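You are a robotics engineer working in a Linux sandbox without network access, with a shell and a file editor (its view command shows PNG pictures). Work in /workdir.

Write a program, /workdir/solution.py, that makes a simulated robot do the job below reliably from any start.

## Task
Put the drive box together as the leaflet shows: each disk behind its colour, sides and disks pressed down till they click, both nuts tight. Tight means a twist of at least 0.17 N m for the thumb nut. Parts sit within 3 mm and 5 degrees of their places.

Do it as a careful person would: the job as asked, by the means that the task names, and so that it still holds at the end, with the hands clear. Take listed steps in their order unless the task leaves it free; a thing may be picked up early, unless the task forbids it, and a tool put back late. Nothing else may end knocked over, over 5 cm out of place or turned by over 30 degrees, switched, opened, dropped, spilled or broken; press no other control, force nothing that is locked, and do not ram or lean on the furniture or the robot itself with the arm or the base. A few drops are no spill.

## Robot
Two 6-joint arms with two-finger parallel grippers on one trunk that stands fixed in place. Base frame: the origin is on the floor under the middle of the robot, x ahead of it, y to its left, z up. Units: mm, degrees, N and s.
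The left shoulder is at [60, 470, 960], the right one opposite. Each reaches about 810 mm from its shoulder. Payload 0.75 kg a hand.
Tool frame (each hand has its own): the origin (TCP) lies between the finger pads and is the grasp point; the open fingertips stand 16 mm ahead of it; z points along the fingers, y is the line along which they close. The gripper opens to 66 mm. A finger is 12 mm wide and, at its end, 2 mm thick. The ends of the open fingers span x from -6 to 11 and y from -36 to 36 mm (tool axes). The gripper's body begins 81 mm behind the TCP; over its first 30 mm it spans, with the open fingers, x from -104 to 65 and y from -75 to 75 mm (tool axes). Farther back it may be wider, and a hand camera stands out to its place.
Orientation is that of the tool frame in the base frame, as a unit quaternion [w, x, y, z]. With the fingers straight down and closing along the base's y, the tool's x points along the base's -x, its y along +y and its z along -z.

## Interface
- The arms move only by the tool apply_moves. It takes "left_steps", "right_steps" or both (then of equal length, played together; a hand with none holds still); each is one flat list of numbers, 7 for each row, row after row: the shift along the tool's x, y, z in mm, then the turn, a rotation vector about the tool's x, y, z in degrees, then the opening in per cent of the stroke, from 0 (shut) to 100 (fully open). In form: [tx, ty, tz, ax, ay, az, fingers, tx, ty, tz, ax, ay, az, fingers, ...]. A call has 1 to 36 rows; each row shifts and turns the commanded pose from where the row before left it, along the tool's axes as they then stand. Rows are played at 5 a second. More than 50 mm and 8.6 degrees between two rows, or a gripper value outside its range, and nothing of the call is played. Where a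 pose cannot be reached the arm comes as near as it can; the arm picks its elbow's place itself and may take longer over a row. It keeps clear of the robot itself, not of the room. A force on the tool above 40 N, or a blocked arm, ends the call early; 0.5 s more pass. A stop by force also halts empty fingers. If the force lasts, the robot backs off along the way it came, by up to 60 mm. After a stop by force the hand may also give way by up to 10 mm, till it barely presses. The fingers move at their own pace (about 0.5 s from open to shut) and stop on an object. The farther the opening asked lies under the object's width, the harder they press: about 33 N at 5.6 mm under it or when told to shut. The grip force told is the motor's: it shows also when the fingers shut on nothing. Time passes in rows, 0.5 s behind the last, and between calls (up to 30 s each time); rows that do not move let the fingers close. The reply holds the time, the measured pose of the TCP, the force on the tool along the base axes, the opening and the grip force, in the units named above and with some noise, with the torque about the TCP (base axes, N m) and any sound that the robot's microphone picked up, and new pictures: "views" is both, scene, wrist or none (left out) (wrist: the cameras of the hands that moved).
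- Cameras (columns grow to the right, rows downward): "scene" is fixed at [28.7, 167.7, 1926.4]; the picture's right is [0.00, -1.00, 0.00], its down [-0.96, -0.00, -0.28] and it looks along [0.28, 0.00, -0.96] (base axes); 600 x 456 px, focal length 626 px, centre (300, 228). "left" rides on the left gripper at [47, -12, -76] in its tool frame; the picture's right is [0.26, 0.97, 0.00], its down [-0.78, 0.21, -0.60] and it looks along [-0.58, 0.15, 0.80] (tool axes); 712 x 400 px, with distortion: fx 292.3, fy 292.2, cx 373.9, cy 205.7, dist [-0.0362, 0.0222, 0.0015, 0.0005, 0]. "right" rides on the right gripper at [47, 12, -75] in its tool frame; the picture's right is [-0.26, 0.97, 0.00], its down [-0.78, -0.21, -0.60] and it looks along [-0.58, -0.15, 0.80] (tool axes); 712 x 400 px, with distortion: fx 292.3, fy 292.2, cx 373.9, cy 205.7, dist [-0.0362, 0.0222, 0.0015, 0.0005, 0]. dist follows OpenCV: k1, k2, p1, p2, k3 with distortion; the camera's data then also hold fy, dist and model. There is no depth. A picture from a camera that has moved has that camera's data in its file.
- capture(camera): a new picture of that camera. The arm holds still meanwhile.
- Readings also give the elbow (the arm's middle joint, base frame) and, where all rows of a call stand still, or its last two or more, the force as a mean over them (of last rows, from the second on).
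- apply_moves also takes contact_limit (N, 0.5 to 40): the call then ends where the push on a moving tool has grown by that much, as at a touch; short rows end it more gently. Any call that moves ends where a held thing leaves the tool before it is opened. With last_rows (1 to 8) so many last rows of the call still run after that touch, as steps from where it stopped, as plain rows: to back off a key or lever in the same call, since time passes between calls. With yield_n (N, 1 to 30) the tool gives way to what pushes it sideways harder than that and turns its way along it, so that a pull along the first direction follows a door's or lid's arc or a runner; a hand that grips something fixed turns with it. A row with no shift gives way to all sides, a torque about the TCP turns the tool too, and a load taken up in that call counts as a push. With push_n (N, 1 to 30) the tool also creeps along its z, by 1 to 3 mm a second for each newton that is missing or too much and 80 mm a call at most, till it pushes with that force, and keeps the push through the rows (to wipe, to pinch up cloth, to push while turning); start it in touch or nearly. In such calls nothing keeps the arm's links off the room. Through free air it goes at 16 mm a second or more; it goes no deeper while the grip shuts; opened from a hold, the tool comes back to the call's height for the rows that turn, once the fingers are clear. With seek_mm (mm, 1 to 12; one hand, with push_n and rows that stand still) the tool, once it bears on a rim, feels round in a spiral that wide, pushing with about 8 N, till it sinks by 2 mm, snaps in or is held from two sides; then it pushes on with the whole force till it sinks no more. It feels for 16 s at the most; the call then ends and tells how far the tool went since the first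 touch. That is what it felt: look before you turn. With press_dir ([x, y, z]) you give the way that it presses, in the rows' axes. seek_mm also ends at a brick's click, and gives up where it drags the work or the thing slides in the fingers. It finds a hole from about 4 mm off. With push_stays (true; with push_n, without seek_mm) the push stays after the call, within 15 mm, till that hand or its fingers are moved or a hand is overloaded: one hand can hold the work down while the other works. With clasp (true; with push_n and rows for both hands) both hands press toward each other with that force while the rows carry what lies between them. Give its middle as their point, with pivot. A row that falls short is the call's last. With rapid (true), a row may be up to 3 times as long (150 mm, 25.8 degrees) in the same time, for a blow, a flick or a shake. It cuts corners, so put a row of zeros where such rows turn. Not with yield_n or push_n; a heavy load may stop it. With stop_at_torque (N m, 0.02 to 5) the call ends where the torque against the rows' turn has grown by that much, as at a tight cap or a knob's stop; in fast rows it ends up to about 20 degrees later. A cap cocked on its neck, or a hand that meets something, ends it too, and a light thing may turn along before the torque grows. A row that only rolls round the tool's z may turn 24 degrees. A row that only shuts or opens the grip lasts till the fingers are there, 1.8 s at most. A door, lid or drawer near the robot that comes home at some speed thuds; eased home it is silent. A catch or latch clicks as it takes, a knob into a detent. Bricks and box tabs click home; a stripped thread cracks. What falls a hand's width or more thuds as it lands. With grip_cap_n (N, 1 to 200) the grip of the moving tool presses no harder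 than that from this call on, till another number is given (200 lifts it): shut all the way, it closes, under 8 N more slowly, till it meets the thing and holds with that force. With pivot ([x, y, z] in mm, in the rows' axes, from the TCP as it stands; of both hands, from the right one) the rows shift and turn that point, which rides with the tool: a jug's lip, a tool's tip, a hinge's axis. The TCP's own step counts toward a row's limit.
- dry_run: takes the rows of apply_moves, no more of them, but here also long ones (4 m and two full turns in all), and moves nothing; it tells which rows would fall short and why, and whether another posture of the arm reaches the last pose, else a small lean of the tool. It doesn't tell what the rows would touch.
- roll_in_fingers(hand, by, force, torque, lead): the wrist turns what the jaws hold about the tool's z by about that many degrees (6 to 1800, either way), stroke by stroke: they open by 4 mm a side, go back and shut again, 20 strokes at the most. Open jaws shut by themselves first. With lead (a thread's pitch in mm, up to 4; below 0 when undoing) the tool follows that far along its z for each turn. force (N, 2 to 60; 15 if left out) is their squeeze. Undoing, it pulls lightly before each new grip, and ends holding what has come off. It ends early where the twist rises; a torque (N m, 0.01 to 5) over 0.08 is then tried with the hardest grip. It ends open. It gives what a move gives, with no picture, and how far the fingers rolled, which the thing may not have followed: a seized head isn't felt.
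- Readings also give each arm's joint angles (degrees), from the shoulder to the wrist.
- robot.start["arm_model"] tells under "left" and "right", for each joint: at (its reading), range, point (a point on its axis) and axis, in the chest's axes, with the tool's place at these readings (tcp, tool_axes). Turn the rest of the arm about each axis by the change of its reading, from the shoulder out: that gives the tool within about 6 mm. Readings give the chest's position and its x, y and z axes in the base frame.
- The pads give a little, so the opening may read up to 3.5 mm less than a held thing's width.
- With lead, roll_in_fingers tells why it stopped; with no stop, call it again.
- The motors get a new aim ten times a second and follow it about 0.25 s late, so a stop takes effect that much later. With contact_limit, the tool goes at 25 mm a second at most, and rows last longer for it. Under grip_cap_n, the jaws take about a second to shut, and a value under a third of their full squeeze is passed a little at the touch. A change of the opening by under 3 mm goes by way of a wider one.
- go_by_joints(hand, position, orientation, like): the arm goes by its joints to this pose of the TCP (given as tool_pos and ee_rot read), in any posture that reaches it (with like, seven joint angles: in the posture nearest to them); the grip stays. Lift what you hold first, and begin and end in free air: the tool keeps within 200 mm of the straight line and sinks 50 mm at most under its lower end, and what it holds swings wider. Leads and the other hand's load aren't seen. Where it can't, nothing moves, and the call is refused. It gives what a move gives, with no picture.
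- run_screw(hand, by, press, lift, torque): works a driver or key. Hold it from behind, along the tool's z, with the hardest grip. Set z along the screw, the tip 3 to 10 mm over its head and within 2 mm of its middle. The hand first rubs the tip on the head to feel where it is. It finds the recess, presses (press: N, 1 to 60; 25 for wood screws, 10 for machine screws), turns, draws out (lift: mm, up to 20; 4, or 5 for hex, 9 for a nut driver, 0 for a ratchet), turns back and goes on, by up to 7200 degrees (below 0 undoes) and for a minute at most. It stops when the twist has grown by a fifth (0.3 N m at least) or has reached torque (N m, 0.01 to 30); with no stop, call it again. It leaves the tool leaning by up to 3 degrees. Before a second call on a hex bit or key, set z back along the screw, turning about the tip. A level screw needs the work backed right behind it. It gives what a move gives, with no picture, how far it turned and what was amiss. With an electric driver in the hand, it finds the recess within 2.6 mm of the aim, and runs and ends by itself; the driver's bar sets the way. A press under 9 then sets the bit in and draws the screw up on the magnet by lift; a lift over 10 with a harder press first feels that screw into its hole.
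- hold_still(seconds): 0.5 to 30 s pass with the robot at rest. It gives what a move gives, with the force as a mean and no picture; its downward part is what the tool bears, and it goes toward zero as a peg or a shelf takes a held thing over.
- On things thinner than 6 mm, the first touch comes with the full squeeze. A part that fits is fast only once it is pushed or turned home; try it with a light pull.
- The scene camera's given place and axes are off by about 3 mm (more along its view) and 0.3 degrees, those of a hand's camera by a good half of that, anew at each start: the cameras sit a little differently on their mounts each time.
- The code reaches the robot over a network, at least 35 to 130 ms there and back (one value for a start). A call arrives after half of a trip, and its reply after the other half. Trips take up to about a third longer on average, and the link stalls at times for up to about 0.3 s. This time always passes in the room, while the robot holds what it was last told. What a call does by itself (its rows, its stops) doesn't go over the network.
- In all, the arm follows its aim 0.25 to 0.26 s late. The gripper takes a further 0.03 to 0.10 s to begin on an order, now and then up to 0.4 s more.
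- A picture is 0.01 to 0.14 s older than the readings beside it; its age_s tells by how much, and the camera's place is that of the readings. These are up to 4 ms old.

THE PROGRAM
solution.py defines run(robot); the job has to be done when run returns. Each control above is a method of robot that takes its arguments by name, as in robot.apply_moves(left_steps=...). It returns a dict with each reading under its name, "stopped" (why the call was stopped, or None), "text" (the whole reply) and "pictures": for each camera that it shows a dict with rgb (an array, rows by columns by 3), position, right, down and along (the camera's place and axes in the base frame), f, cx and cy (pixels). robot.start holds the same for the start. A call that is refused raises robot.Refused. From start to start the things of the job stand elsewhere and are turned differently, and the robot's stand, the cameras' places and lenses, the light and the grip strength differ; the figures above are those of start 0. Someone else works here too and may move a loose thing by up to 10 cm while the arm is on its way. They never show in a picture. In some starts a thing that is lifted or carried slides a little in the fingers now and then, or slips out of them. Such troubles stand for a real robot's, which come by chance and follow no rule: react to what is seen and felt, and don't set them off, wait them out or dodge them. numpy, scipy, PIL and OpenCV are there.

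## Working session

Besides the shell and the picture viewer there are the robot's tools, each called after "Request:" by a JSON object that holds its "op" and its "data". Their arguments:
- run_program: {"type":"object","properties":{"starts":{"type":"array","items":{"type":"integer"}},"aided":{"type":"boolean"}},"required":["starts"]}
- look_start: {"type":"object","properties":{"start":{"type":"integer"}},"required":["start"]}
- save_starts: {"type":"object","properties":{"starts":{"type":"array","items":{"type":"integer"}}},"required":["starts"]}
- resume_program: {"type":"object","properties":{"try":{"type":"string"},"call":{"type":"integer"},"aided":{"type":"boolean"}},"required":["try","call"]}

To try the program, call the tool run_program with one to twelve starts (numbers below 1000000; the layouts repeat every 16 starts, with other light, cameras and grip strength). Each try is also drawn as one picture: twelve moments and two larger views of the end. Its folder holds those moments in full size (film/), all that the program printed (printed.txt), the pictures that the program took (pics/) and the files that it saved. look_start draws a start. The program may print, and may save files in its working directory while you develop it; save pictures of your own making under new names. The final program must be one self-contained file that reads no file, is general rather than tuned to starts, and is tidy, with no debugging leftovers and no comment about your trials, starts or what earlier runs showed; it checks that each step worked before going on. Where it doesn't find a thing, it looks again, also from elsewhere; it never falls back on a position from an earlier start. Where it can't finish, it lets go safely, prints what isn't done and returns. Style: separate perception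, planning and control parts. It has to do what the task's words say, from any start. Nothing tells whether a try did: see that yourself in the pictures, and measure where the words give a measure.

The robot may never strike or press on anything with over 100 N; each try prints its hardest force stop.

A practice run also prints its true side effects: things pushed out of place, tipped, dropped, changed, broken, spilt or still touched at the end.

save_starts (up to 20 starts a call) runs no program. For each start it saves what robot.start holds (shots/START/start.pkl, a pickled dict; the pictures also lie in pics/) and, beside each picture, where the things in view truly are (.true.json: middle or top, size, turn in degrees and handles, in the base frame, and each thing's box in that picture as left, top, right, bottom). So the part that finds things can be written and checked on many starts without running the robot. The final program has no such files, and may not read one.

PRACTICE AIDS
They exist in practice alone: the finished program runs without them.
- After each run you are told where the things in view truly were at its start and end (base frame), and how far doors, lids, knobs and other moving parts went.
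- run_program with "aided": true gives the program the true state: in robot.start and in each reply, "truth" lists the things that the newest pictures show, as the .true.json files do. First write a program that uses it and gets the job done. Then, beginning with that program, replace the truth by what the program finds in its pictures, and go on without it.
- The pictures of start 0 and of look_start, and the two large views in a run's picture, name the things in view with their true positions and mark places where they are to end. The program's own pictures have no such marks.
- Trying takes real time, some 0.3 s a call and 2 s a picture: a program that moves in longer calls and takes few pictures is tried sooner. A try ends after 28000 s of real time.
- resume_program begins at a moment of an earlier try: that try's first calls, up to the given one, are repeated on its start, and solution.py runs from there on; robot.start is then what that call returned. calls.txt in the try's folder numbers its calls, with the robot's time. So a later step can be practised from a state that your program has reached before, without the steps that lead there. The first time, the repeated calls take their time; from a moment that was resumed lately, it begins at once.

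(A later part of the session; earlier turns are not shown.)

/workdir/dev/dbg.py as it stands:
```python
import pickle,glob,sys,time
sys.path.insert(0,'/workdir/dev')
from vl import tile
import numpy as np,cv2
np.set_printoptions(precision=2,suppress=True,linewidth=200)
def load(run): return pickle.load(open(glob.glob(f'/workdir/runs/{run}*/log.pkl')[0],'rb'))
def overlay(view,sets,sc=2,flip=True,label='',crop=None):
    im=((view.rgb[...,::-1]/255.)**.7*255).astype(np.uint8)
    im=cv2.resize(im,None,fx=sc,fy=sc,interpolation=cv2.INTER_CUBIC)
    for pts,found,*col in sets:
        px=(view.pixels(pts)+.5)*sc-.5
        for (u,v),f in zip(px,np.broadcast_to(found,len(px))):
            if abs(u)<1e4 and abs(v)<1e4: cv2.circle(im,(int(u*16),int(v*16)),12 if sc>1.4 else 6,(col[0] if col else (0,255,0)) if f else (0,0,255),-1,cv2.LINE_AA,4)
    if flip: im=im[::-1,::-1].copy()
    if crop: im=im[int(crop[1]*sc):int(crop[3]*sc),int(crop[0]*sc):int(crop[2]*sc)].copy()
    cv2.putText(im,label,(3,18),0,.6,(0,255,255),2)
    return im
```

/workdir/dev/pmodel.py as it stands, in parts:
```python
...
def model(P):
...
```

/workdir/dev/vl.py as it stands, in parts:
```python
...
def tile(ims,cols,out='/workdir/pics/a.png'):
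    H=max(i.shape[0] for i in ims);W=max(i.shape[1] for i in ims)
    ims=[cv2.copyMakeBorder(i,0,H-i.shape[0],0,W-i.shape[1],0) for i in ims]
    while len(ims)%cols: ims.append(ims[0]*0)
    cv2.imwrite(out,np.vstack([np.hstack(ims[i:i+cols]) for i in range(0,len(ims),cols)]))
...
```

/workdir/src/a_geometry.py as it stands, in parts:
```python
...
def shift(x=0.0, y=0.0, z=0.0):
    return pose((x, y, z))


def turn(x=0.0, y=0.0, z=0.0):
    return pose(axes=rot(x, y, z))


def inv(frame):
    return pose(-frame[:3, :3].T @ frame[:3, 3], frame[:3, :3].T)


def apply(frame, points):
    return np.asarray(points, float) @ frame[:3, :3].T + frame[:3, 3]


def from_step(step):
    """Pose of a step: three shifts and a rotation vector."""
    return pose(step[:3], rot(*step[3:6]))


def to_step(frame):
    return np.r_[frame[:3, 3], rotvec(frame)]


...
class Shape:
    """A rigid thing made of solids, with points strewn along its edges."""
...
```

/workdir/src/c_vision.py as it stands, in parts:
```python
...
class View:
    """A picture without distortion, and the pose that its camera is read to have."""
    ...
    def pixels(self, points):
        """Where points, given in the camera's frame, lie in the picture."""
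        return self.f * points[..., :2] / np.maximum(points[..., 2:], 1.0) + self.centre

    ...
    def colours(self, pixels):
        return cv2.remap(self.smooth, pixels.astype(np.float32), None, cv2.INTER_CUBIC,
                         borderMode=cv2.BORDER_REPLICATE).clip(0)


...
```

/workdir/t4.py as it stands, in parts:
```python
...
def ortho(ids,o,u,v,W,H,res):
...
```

```bash
cd /workdir; cat > t8.py <<'E'
for f in('dev/kin.py','src/a_geometry.py','dev/pmodel.py','src/c_vision.py','dev/dbg.py'): exec(open(f).read())
L=load('006');L5=load('005')
print((cv2.imread(sorted(glob.glob('runs/006*/pics/*left.png'))[1])[...,::-1]==L[3]['pictures']['left']['rgb']).all())
X={'left':shift(-3.17,.48,.88)@from_step(np.array([47.32,-12.24,-76.38,-31.2,-23.94,72.41])),'right':shift(0,0,2)@from_step(np.array([47.3,12.24,-76.4,-25.7,-33.33,100.8]))}
x=np.array([7.4,-1.9,.2,.3,15,3.3,14.5,17.5,-13.5,3.2,-9,17.5])
def segs(x):
    tn,tf,tno=(x[0],x[2],16),(x[1],x[2],16),(x[0],x[2]+x[3],16)
    return np.array([(tn,tf),(tno,(x[6],x[7],-20)),(tf,(x[8],x[9],-20))])
pics=[(l,h) for l in L+L5[52:64]+L5[46:51] for h in l.get('pictures',{}) if l['tag'] in('fing','look') and l[h+'_width']>30]
Vs=[View(l['pictures'][h]) for l,h in pics]
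def pts(z,k):
    l,h=pics[k];C=inv(from_step(z[12:18] if h=='left' else z[18:24])@X[h]);S=segs(z);o=[];n=[]
    for s in(1,-1):
        for (a,b),ts in zip(S,(np.linspace(.15,.85,8),np.linspace(.05,1,16),np.linspace(.05,1.3,16))):
            p=Vs[k].pixels(apply(C,(a+(b-a)*ts[:,None]+[0,l[h+'_width']/2,0])*[1,s,1]));d=p[-1]-p[0];d/=np.linalg.norm(d);o.append(p);n+=[[d[1],-d[0]]]*len(p)
    return np.vstack(o),np.array(n)
from scipy.optimize import least_squares
z0=np.r_[x,np.zeros(12)];z=z0.copy()
for R in(8,4,2.5):
    T=[]
    for k in range(len(pics)):
        p,n=pts(z,k);u=np.arange(-R,R,.1);g=np.linalg.norm(np.gradient(cv2.GaussianBlur(Vs[k].colours(p[:,None]+u[:,None]*n[:,None])**1.6,(9,1),2),axis=1),axis=2);T.append((p+n*u[g.argmax(1)][:,None],n,g.max(1)>15))
    f=lambda z:np.r_[np.concatenate([((pts(z,k)[0]-t)*n).sum(1)*w for k,(t,n,w) in enumerate(T)]),(z-z0)*np.r_[[.3]*12,30,3,3,10,10,10,.3,.3,.3,10,10,10]]
    r=least_squares(f,z,loss='soft_l1',f_scale=.3);z=r.x;print(z,np.median(abs(r.fun)))
for h,s in(('left',z[12:18]),('right',z[18:24])):print(to_step(from_step(s)@X[h]))
E
python3 t8.py; cat > t9.py <<'E'
from t4 import *
# lid and nut measurement
G=[(Shape(s),T) for s,T in model(P).values()]
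T=shift(78,296,0)@turn(z=14)
R=T[:3,:3]
ims=[ortho([37,33,27,20],apply(T,[-120,50,z]),R[:,0],-R[:,1],240,100,.27) for z in(3,21)]
ims+=[np.hstack([ortho([i],(-130,-220,30),(0,-1,0),(0,0,-1),50,40,.11) for i in(61,60)]),np.hstack([ortho([i],(0,y+25,150),(0,-1,0),(0,0,-1),50,40,.11) for i,y in((39,100),(40,-100))])]
tile(ims,2)
E
python3 t9.py
```

```text
True
[  7.93  -1.42  -0.2    3.92  15.     3.3   16.01  16.32 -14.34   3.44  -9.    17.5   -0.    -0.38   1.05  -0.03   0.03  -0.05  -0.53  -0.16   0.06  -0.09  -0.05   0.  ] 0.2498464689308362
[  8.22  -1.52  -0.16   2.6   15.     3.3   15.72  17.41 -14.26   3.38  -9.    17.5   -0.    -0.38   0.97  -0.01  -0.04  -0.03  -0.65  -0.08  -0.06   0.01   0.02   0.23] 0.23102792404687034
[  8.33  -1.51  -0.16   2.16  15.     3.3   15.7   17.53 -14.21   3.35  -9.    17.5   -0.    -0.36   0.99   0.01   0.01   0.    -0.64  -0.08  -0.07   0.04  -0.01   0.26] 0.23403251229477756
[ 44.14 -12.1  -74.52 -31.19 -23.94  72.41]
[ 46.62  12.43 -74.45 -25.62 -33.46 101.03]
```

View /workdir/pics/a.png

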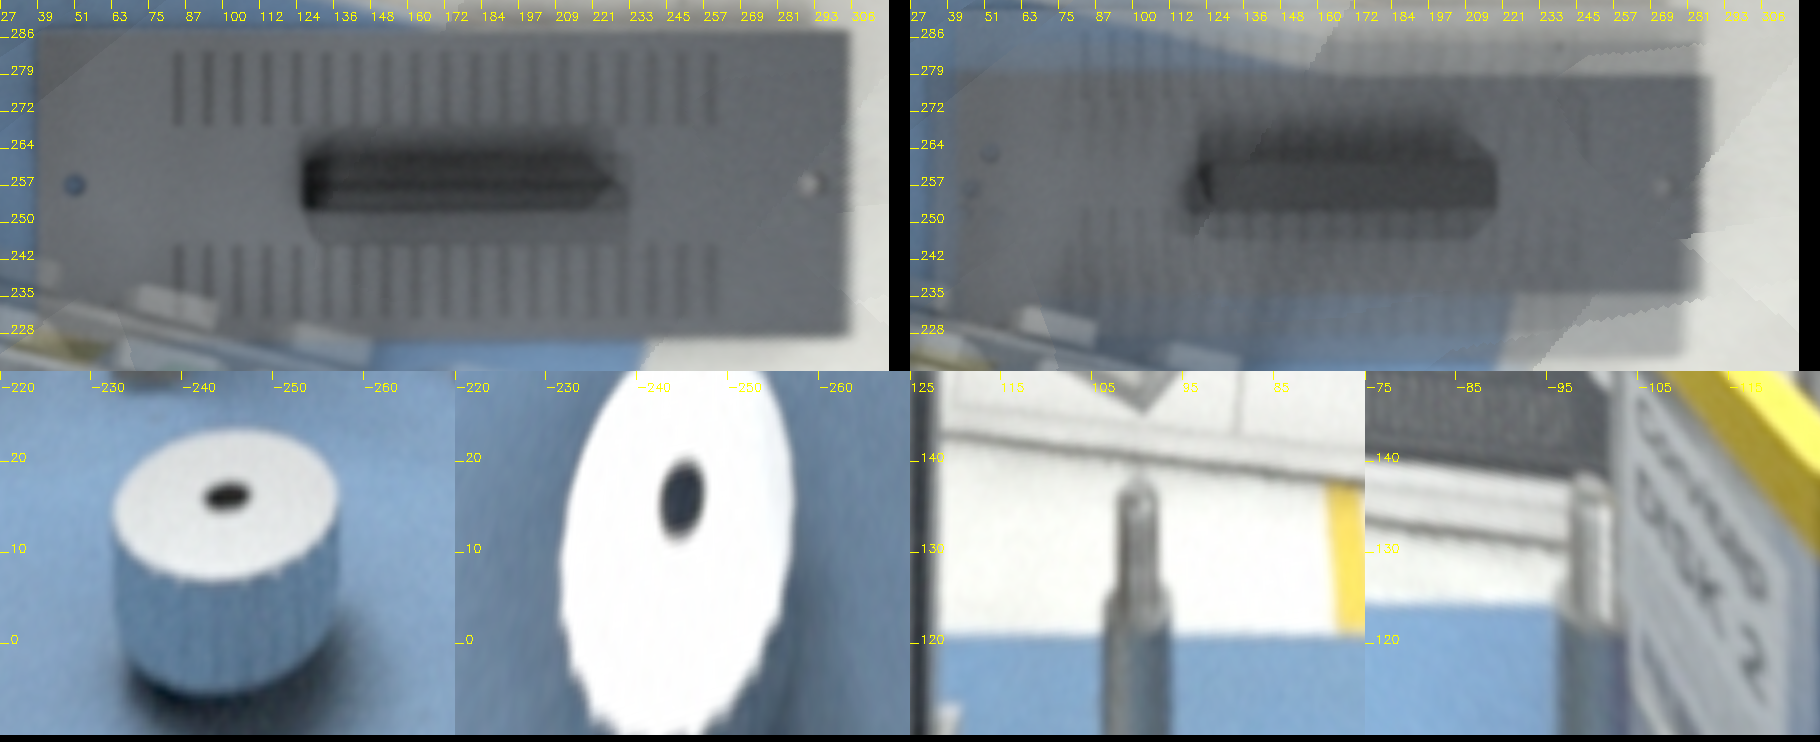

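```bash
cd /workdir; ls; ls src dev runs; cat src/a_geometry.py
```

```text
dev
pics
runs
shots
solution.py
src
start0
t1.py
t2.py
t3.py
t4.py
t5.py
t6.py
t7.py
t8.py
t9.py
dev:
P.pkl
ba.py
cams005.pkl
dbg.py
e1.py
e2.py
e3.py
exlib.py
kin.py
mask.pkl
pmodel.py
v.py
vl.py

runs:
002_start7
003_start0
004_start11
005_start1
006_start1

src:
a_geometry.py
c_vision.py
import itertools

import cv2
import numpy as np
from scipy.spatial import ConvexHull
from scipy.spatial.transform import Rotation


# =====================================================================================================
# Geometry: poses are 4 x 4 matrices, lengths are in mm and angles in degrees
# =====================================================================================================

def rot(x=0.0, y=0.0, z=0.0):
    """Rotation matrix of a rotation vector."""
    return cv2.Rodrigues(np.radians([float(x), float(y), float(z)]))[0]


def rotvec(matrix):
    return np.degrees(Rotation.from_matrix(matrix[:3, :3]).as_rotvec())


def pose(place=(0, 0, 0), axes=None):
    out = np.eye(4)
    out[:3, 3] = place
    if axes is not None:
        out[:3, :3] = axes
    return out


def shift(x=0.0, y=0.0, z=0.0):
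    return pose((x, y, z))


def turn(x=0.0, y=0.0, z=0.0):
    return pose(axes=rot(x, y, z))


def inv(frame):
    return pose(-frame[:3, :3].T @ frame[:3, 3], frame[:3, :3].T)


def apply(frame, points):
    return np.asarray(points, float) @ frame[:3, :3].T + frame[:3, 3]


def from_step(step):
    """Pose of a step: three shifts and a rotation vector."""
    return pose(step[:3], rot(*step[3:6]))


def to_step(frame):
    return np.r_[frame[:3, 3], rotvec(frame)]


def between(start, end, share):
    return start @ from_step(share * to_step(inv(start) @ end))


def gap(start, end):
    """Distance and angle between two poses."""
    step = to_step(inv(start) @ end)
    return np.linalg.norm(step[:3]), np.linalg.norm(step[3:])


def step_map(frame):
    """Matrix that turns a small step of `frame` (in its own axes) into the same step of its parent."""
    axes, (x, y, z) = frame[:3, :3], frame[:3, 3]
    lever = np.radians([[0, -z, y], [z, 0, -x], [-y, x, 0]])
    return np.block([[axes, lever @ axes], [np.zeros((3, 3)), axes]])


def spread(mm, degrees):
    """Covariance of a pose from its standard deviations."""
    return np.diag(np.r_[np.broadcast_to(mm, 3), np.broadcast_to(degrees, 3)].astype(float) ** 2)


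def heading(frame):
    return np.degrees(np.arctan2(frame[1, 0], frame[0, 0]))


def wrap(angle, period=360.0):
    return (angle + period / 2) % period - period / 2


class Solid:
    """A convex solid with its face planes and the edges that a camera can see."""

    def __init__(self, corners, paint, traced=True):
        self.corners = np.asarray(corners, float)
        self.paint = paint
        hull = ConvexHull(self.corners)
        _, first = np.unique(hull.equations.round(4) + 0.0, axis=0, return_index=True)
        self.planes = hull.equations[first]
        self.edges = []
        on_face = np.abs(self.corners @ self.planes[:, :3].T + self.planes[:, 3]) < 1e-4
        for a, b in itertools.combinations(range(len(self.corners)) if traced else (), 2):
            faces = np.flatnonzero(on_face[a] & on_face[b])
            if len(faces) >= 2:
                self.edges.append((self.corners[a], self.corners[b], *self.planes[faces[[0, -1]], :3]))


def block(xs, ys, zs, paint, traced=True):
    """A box; a single number stands for a half width about zero."""
    spans = [(-span, span) if np.isscalar(span) else span for span in (xs, ys, zs)]
    return Solid(list(itertools.product(*spans)), paint, traced)


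def around(middle, half):
    return middle - half, middle + half


def drum(x, y, radius, zs, paint, sides=12, traced=True):
    angles = np.arange(sides) * 2 * np.pi / sides
    return Solid([(x + radius * np.cos(a), y + radius * np.sin(a), z) for z in zs for a in angles], paint, traced)


class Shape:
    """A rigid thing made of solids, with points strewn along its edges."""
    PITCH = 1.5

    def __init__(self, solids):
        self.solids = solids
        self.corners = np.vstack([solid.corners for solid in solids])
        edges = np.array([edge for solid in solids for edge in solid.edges]).reshape(-1, 4, 3)
        runs = edges[:, 1] - edges[:, 0]
        lengths = np.linalg.norm(runs, axis=1)
        counts = np.ceil(lengths / self.PITCH).astype(int)
        self.edge = edge = np.repeat(np.arange(len(edges)), counts)
        share = (np.arange(len(edge)) - (np.cumsum(counts) - counts)[edge] + 0.5) / counts[edge]
        self.points = edges[edge, 0] + runs[edge] * share[:, None]
        self.runs = runs[edge] / counts[edge, None]
        self.faces = edges[edge, 2:]
        self.rounded = np.einsum('ij,ij->i', self.faces[:, 0], self.faces[:, 1]) > 0.8
```

```bash
cd /workdir; cat src/c_vision.py; cat dev/pmodel.py
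```

```text
# =====================================================================================================
# Perception, part 1: fitting the outlines of known shapes to a picture
# =====================================================================================================

TONE_MIX = np.array([[0.30, 0.45, 0.25], [0.7, -0.7, 0.0], [0.35, 0.35, -0.7]], np.float32)
TONE_FLOOR = 25
GAMMA = 1.6


def tones(rgb):
    """Brightness and two colour contrasts on a log scale, so that differences hardly depend on the light."""
    return np.log(np.asarray(rgb, np.float32) + TONE_FLOOR) @ TONE_MIX.T


class View:
    """A picture without distortion, and the pose that its camera is read to have."""
    _maps = {}

    def __init__(self, picture):
        self.read = pose(picture['position'], Rotation.from_matrix(
            np.c_[picture['right'], picture['down'], picture['along']]).as_matrix())
        self.f = float(picture['f'])
        self.centre = np.array([picture['cx'], picture['cy']], float) - 0.5
        self.rgb = np.ascontiguousarray(picture['rgb'], np.uint8)
        self.size = np.array(self.rgb.shape[1::-1])
        usable = np.full(self.rgb.shape[:2], 255, np.uint8)
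        if picture.get('dist') is not None:
            maps = self._undistortion(float(picture.get('fy', self.f)), tuple(picture['dist']))
            self.rgb = cv2.remap(self.rgb, *maps, cv2.INTER_CUBIC, borderMode=cv2.BORDER_REPLICATE)
            usable = cv2.remap(usable, *maps, cv2.INTER_NEAREST)
        self.usable = cv2.erode(usable, np.ones((7, 7), np.uint8), borderValue=0)
        self.smooth = cv2.GaussianBlur(self.rgb.astype(np.float32), (0, 0), 0.5)

    def _undistortion(self, fy, dist):
        key = (self.f, fy, dist, *self.centre, *self.size)
        if key not in self._maps:
            cx, cy = self.centre
            real, ideal = (np.array([[self.f, 0, cx], [0, f, cy], [0, 0, 1]]) for f in (fy, self.f))
            self._maps[key] = cv2.initUndistortRectifyMap(real, np.array(dist), None, ideal,
                                                          tuple(map(int, self.size)), cv2.CV_32FC1)
        return self._maps[key]

    def pixels(self, points):
        """Where points, given in the camera's frame, lie in the picture."""
        return self.f * points[..., :2] / np.maximum(points[..., 2:], 1.0) + self.centre

    def rays(self, pixels):
        flat = (np.asarray(pixels, float) - self.centre) / self.f
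        return np.concatenate([flat, np.ones_like(flat[..., :1])], axis=-1)

    def shows(self, pixels):
        at = np.clip(np.rint(pixels), 0, self.size - 1).astype(int)
        return self.usable[at[..., 1], at[..., 0]] > 0

    def colours(self, pixels):
        return cv2.remap(self.smooth, pixels.astype(np.float32), None, cv2.INTER_CUBIC,
                         borderMode=cv2.BORDER_REPLICATE).clip(0)


def cast(view, bodies, pixels):
    """Depth and expected tones of the first solid behind each pixel. Bodies are (shape, pose in the camera)."""
    rays = view.rays(pixels)
    depth = np.full(len(rays), np.inf)
    colour = np.full((len(rays), 3), np.nan)
    for shape, frame in bodies:
        eye = inv(frame)[:3, 3]
        local = rays @ frame[:3, :3]
        for solid in shape.solids:
            corners = apply(frame, solid.corners)
            if corners[:, 2].max() < 1:
                continue
            near = np.arange(len(rays))
            if corners[:, 2].min() > 1:
                flat = corners[:, :2] / corners[:, 2:]
                (x0, y0), (x1, y1) = flat.min(0), flat.max(0)
                near = near[(rays[:, 0] > x0) & (rays[:, 0] < x1) & (rays[:, 1] > y0) & (rays[:, 1] < y1)]
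            if not len(near):
                continue
            slope = local[near] @ solid.planes[:, :3].T + 1e-12
            reach = -(solid.planes[:, :3] @ eye + solid.planes[:, 3] + 0.02) / slope
            entries = np.where(slope < 0, reach, -np.inf)
            entry = entries.max(1)
            hit = (entry < np.where(slope > 0, reach, np.inf).min(1)) & (entry > 0) & (entry < depth[near])
            depth[near[hit]] = entry[hit]
            upward = solid.planes[entries[hit].argmax(1), 2] > 0.6
            colour[near[hit]] = np.where(upward[:, None], *PAINT[solid.paint])
    return depth, tones(colour)


class Outline:
    """Points on the visible edges of some bodies, in the camera's frame, and the contrast expected there."""

    def __init__(self, view, bodies, hiders=(), spacing=4.0):
        found = [self._facing(view, shape, frame, spacing) for shape, frame in bodies]
        points, normals, index = (np.concatenate(column) for column in zip(*found))
        body = np.repeat(np.arange(len(bodies)), [len(each[0]) for each in found])
        edge = np.concatenate([shape.edge[each[2]] for (shape, _), each in zip(bodies, found)])
        pixels = view.pixels(points)
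        depth, colour = cast(view, [*bodies, *hiders], np.vstack([pixels + k * normals for k in (0, -1.3, 1.3)]))
        count = len(points)
        contrast = colour[2 * count:] - colour[count:2 * count]
        with np.errstate(invalid='ignore'):
            drop = depth[2 * count:] - depth[count:2 * count]
        shadowed = (np.abs(drop) > 3.5) & (np.abs(drop) < 25) & (np.abs(contrast[:, 0]) < 0.05)
        contrast[shadowed, 0] = -0.3 * np.sign(drop[shadowed])
        keep = (depth[:count] > points[:, 2] - 0.8) & ~(np.linalg.norm(contrast, axis=1) < 0.05)
        self.points, self.normals, self.body, self.index = points[keep], normals[keep], body[keep], index[keep]
        self.contrast = np.nan_to_num(contrast[keep])
        _, self.edge, lengths = np.unique((edge * len(bodies) + body)[keep], return_inverse=True, return_counts=True)
        self.weight = 1 / np.sqrt(1 + lengths[self.edge] / 6)

    @staticmethod
    def _facing(view, shape, frame, spacing):
        facing = np.einsum('ikj,ij->ik', shape.faces, inv(frame)[:3, 3] - shape.points) > 0
        points = apply(frame, shape.points)
        pixels = view.pixels(points)
        index = np.flatnonzero(np.where(shape.rounded, facing[:, 0] != facing[:, 1], facing.any(1))
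                               & (points[:, 2] > 20) & view.shows(pixels))
        run = view.pixels(points[index] + shape.runs[index] @ frame[:3, :3].T) - pixels[index]
        length = np.linalg.norm(run, axis=1)
        keep = np.diff(np.floor(np.cumsum(length) / spacing), prepend=0) > 0
        normals = run[keep, ::-1] * (1, -1) / length[keep, None]
        return points[index[keep]], normals, index[keep]

    def strengths(self, view, offsets):
        """How well the picture matches each point's edge at these offsets along its normal."""
        line = view.pixels(self.points)[:, None] + offsets[:, None] * self.normals[:, None]
        along = self.normals[:, None, ::-1] * (1, -1)
        profile = sum(view.colours(line + k * along) for k in (-1.4, 0, 1.4)) / 3
        change = np.gradient(profile ** GAMMA, axis=1)
        slope = np.gradient(tones(profile), offsets[1] - offsets[0], axis=1)
        size = np.linalg.norm(slope, axis=2)
        expected = np.linalg.norm(self.contrast, axis=1)
        likeness = np.einsum('ikj,ij->ik', slope, self.contrast) / (size * expected[:, None] + 1e-9)
        trust = np.clip(expected / 0.45, 0, 0.95)[:, None]
        likeness = (1 - trust + trust * np.clip(likeness + 0.15, 0, 1) ** 2) * view.shows(line)
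        return np.linalg.norm(change, axis=2), size, likeness

    def matches(self, view, reach):
        """The three best edges on each point's normal: their offsets and their worth, from 0 to 1."""
        offsets = np.arange(-reach - 1, reach + 1.1, 0.5)
        change, size, likeness = self.strengths(view, offsets)
        left, middle, right = change[:, :-2], change[:, 1:-1], change[:, 2:]
        worth = ((middle > left) & (middle >= right)) * (likeness * size ** 2 / (size ** 2 + 0.05 ** 2))[:, 1:-1]
        place = offsets[1:-1] + 0.25 * (right - left) / np.maximum(2 * middle - left - right, 1e-6)
        best = np.argsort(-worth, axis=1)[:, :3]
        return np.clip(np.take_along_axis(place, best, 1), -50, 50), np.take_along_axis(worth, best, 1)

    def motion(self, view, frame):
        """Pixels (n x 2 x 6) that the points move by for each unit of a step of `frame`."""
        x, y, z = self.points.T
        zero = np.zeros_like(z)
        lens = view.f * np.array([[1 / z, zero, -x / z ** 2], [zero, 1 / z, -y / z ** 2]]).transpose(2, 0, 1)
        by_shift = lens @ frame[:3, :3]
        by_turn = np.radians(np.cross(apply(inv(frame), self.points)[:, None], by_shift))
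        return np.concatenate([by_shift, by_turn], axis=2)


class Fit:
    """The pose, in a camera's frame, at which a rigid group of shapes matches the picture best."""
    NOISE = 0.9

    def __init__(self, view, group, frame, covariance, hiders=()):
        """`group` lists (shape, pose in the group); `frame` and `covariance` tell where it is expected."""
        self.view, self.group, self.hiders = view, group, hiders
        self.expected, self.covariance = frame, covariance
        self.frame, self.information = frame, np.zeros((6, 6))
        self.count, self.score = 0, 0.0
        outline = self._outline(frame)
        if len(outline.points) < 12:
            return
        motion = np.einsum('ij,ijk->ik', outline.normals, outline.motion(view, frame))
        doubt = np.sqrt(np.percentile(np.einsum('ij,jk,ik->i', motion, covariance, motion), 80))
        if doubt > 1.5:
            self.frame = self._search(outline, doubt)
            outline = self._outline(self.frame)
        self._refine(outline, 5, (2.0, 1.5, 1.1, 0.9))
        self._refine(self._outline(self.frame), 3, (0.9, 0.7, 0.6, 0.6))

    def _outline(self, frame):
        return Outline(self.view, [(shape, frame @ place) for shape, place in self.group], self.hiders)

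    def _search(self, outline, doubt):
        """Random search from coarse to fine for the step that lays most points on a fitting edge."""
        rng = np.random.default_rng(0)
        root = np.linalg.cholesky(self.covariance + 1e-9 * np.eye(6))
        crowd = rng.normal(size=(2500, 6)) * 1.3
        anchor = np.zeros(6)
        blur = max(doubt / 3, 1.2)
        for stage in itertools.count():
            if stage % 3 == 0:
                frame = self.expected @ from_step(root @ anchor)
                outline = self._outline(frame) if stage else outline
                if len(outline.points) < 12:
                    return self.expected
                some = slice(None, None, 1 + len(outline.points) // 600)
                reach = int(min(3 * doubt + 4, 90))
                _, size, likeness = outline.strengths(self.view, np.arange(-reach, reach + 1.0))
                worth = (likeness * size ** 2 / (size ** 2 + 0.1 ** 2) * outline.weight[:, None])[some]
                worth = (worth / outline.weight[some].sum()).astype(np.float32)
                motion = np.einsum('ij,ijk->ik', outline.normals, outline.motion(self.view, frame))[some] @ root
            soft = cv2.dilate(worth, np.ones((1, 2 * int(blur / 2) + 1), np.uint8))
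            soft = cv2.GaussianBlur(soft, (2 * int(3 * blur) + 1, 1), 0.6 * blur)
            soft[:, [0, -1]] = 0.5 * soft.mean(1, keepdims=True)
            columns = np.clip(np.rint((crowd - anchor) @ motion.T) + reach, 0, 2 * reach).astype(np.int32)
            scores = soft[np.arange(len(soft)), columns].sum(1) - 0.002 * (crowd ** 2).sum(1)
            best = crowd[np.argsort(-scores)[:40]]
            if blur < 0.9:
                return self.expected @ from_step(root @ best[0])
            if stage % 3 == 2:
                anchor = best[0]
            blur *= 0.75
            scatter = np.linalg.cholesky(np.linalg.inv(motion.T @ motion / len(motion) / blur ** 2 * 2 + 4 * np.eye(6)))
            crowd = np.vstack([best, np.repeat(best, 25, axis=0) + rng.normal(size=(1000, 6)) @ scatter.T])

    def _refine(self, outline, reach, widths):
        self.outline, self.count, self.score = outline, len(outline.points), 0.0
        if self.count < 12:
            return
        places, worth = outline.matches(self.view, reach)
        motion = np.einsum('ij,ijk->ik', outline.normals, outline.motion(self.view, self.frame))
        prior = np.linalg.inv(self.covariance)
        home = to_step(inv(self.frame) @ self.expected)
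        step = np.zeros(6)
        for width in np.repeat(widths, 3):
            miss = places - (motion @ step)[:, None]
            belief = worth * np.exp(-0.5 * (miss / width) ** 2)
            belief /= belief.sum(1, keepdims=True) + 0.15
            weight = outline.weight / self.NOISE ** 2
            self.information = motion.T @ (motion * (weight * belief.sum(1))[:, None])
            pull = motion.T @ (weight * (belief * places).sum(1))
            step = np.linalg.solve(self.information + prior, pull + prior @ home)
        self.frame = self.frame @ from_step(step)
        self.pull = pull - self.information @ step
        self.found = ((np.abs(miss) < 1.0) & (worth > 0.2)).any(1)
        self.score = float(np.average(self.found, weights=outline.weight))
# parametrised model for measuring
PAINT={k:np.array(v,float) for k,v in dict(
 table=[(200,200,190),(200,200,190)],board=[(70,110,155),(90,70,50)],base=[(90,92,98),(30,40,52)],black=[(22,22,24),(12,12,13)],
 steel=[(200,200,200),(80,100,115)],holder=[(170,170,165),(100,102,102)],pcb=[(55,105,65),(25,55,35)],cream=[(225,220,185),(110,110,85)],
 rear=[(130,135,145),(72,78,88)],front=[(220,220,215),(130,130,125)],alu=[(170,175,178),(120,130,138)],
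 red=[(200,70,70),(130,30,30)],yellow=[(240,210,60),(170,140,20)],green=[(70,165,85),(30,105,45)],blue=[(65,110,210),(25,60,135)],
 purple=[(140,100,190),(60,35,100)],teal=[(70,180,175),(20,110,110)],fan=[(55,55,58),(22,22,23)],mesh=[(45,45,45),(40,40,42)],
 lid=[(70,73,80),(35,37,40)],chip=[(65,65,70),(30,30,30)],finger=[(20,20,20),(20,20,20)]).items()}
P0=dict(bx0=-175,bx1=145,by=340,bt=12,basex=52,basey=112,baseh=10,railx=37,railw=4,raily=92.5,railh=18,posty=101,postr=4,posth=120,studr=2.5,studh=135,
 hh=20,hdx=38,hdy=8,hcy=4,hfy=6,hny=10.5,hph=25,hpx=93,hpr0=147,hpr1=159,hpf0=196,hpf1=208,
 bpz=8,bpt=1.6,bpx=28,bpy=58,sk0=46,skp=26,skw=4,skx=24,skh=9,crx0=-4,crx1=22,cry0=-55,cry1=-45,crh=8,
 dx=35,dy=5,dh=106,dcap=94,fx=35,fy=3,fh=100,fmx=29,fmz=94,nx=35,ny=7.5,nh=100,cx=35,cy=.9,ch=100,cy0=-168,ctilt=1.5,cb0=8,cb1=26,cbz0=86,cbz1=100,cby=8,
 px=90,pt=1.2,ph=110,ribd=5.8,ribh=109,ribz=12,ry=155.3,fry=199.7,
 r0a=90,r0b=81.5,r1a=66,r1b=51.5,r2a=40.5,r2b=25.5,r3a=14.5,r3b=-.5,r4a=-11.5,r4b=-26.5,r5a=-37.5,r5b=-50,r6a=-53,r6b=-68,r7a=-84,r7b=-90,
 sw0=46,swp=26,sww=7,swz0=88,swz1=100)
P0.update(r0a=90,r0b=83,r1a=76,r1b=62.5,r2a=51.5,r2b=36.5,r3a=25.5,r3b=10.5,r4a=-.5,r4b=-15.5,r5a=-26.5,r5b=-44,r6a=-47,r6b=-67,r7a=-84,r7b=-90,sw0=57)
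P0.update(railg=1.7,skg=2.2,skr=1,rtilt=0,ftilt=0,hcy0=-168,hrx=-5,r0=0,cham=1.5,chamh=3,dby=5,dbx=35)
def trough(x,y,hx,hy,gx,gy,zs,paint):
    if hx>hy: return [block(around(x,hx),(y+s*gy,y+s*hy),zs,paint) for s in(-1,1)]+[block((x+s*gx,x+s*hx),around(y,gy),zs,paint) for s in(-1,1)]
    return [block((x+s*gx,x+s*hx),around(y,hy),zs,paint) for s in(-1,1)]+[block(around(x,gx),(y+s*gy,y+s*hy),zs,paint) for s in(-1,1)]
def model(P):
    p=type('p',(),P)
    fixed=[block((-1000,1000),1500,(-40,-p.bt),'table',False),block((p.bx0,p.bx1),p.by,(-p.bt,0),'board'),block(p.basex,p.basey,(0,p.baseh),'base')]
    for s in(-1,1):
        fixed+=[*trough(s*p.railx,0,p.railw,p.raily,p.railg,p.raily-2,(p.baseh,p.railh),'black'),drum(0,s*p.posty,p.postr,(p.baseh,p.posth),'steel'),drum(0,s*p.posty,p.studr,(p.posth,p.studh),'steel')]
    for y in(-160,-202,-244,-286): fixed.append(block(around(80,p.hdx),around(y,p.hdy),(0,p.hh),'holder'))
    for y,w in((p.hcy0,p.hcy),(-226,p.hfy),(-286,p.hny)): fixed.append(block(around(-40,p.hdx),around(y,w),(0,p.hh),'holder'))
    for ys in((p.hpr0,p.hpr1),(p.hpf0,p.hpf1)): fixed.append(block(around(-5,p.hpx),ys,(0,p.hph),'holder'))
    G={'fixed':(fixed,np.eye(4))}
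    G['backplane']=([block(p.bpx,p.bpy,(0,p.bpt),'pcb'),block((p.crx0,p.crx1),(p.cry0,p.cry1),(p.bpt,p.crh),'cream')]+[b for i in range(4) for b in trough(-4,p.sk0-i*p.skp,p.skx,p.skw,p.skx-1.6,p.skg,(p.bpt,p.skh),'black')],shift(-120,0,p.bpz))
    for c,y in zip(('yellow','blue','red','green'),(-160,-202,-244,-286)):
        G[c]=([block(p.dbx,p.dby,(6,p.dcap),'alu'),block(p.dx,p.dy,(p.dcap,p.dh),c)],shift(80,y,0))
    G['filter']=([block(p.fx,p.fy,(0,p.fh),'teal'),block(p.fmx,p.fy+.05,(6,p.fmz),'mesh')],shift(-40,-226,0))
    G['fan']=([block(p.nx,p.ny,(0,p.nh),'fan')],shift(-40,-286,0))
    G['card']=([block(p.cx,p.cy,(0,p.ch),'purple')]+[block((s*p.cb0,s*p.cb1),(-p.cby,-p.cy),(p.cbz0,p.cbz1),'steel') for s in(-1,1)],shift(-40,p.cy0,0)@turn(p.ctilt))
    for n,s,y in(('rear',-1,p.ry),('front',1,p.fry)):
        S=[block(p.pt,p.px,(0,p.ph),n)]
        for i in range(8):
            a,b=P[f'r{i}a'],P[f'r{i}b'];c=P.get('cham',1.5);ch=P.get('chamh',3)
            S.append(Solid([(x,yy,z) for x in(s*p.pt,s*p.ribd) for yy,z in((a,p.ribz),(b,p.ribz),(a,p.ribh-ch),(b,p.ribh-ch),(a-c,p.ribh),(b+c,p.ribh))],n))
        if n=='front':
            for i,c in enumerate(('red','yellow','green','blue')): S.append(block((-p.pt-.1,0),around(p.sw0-i*p.swp,p.sww),(p.swz0,p.swz1),c))
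        G[n]=(S,shift(-5,y,0)@turn(p.rtilt if s<0 else p.ftilt)@turn(z=90))
    return G
```

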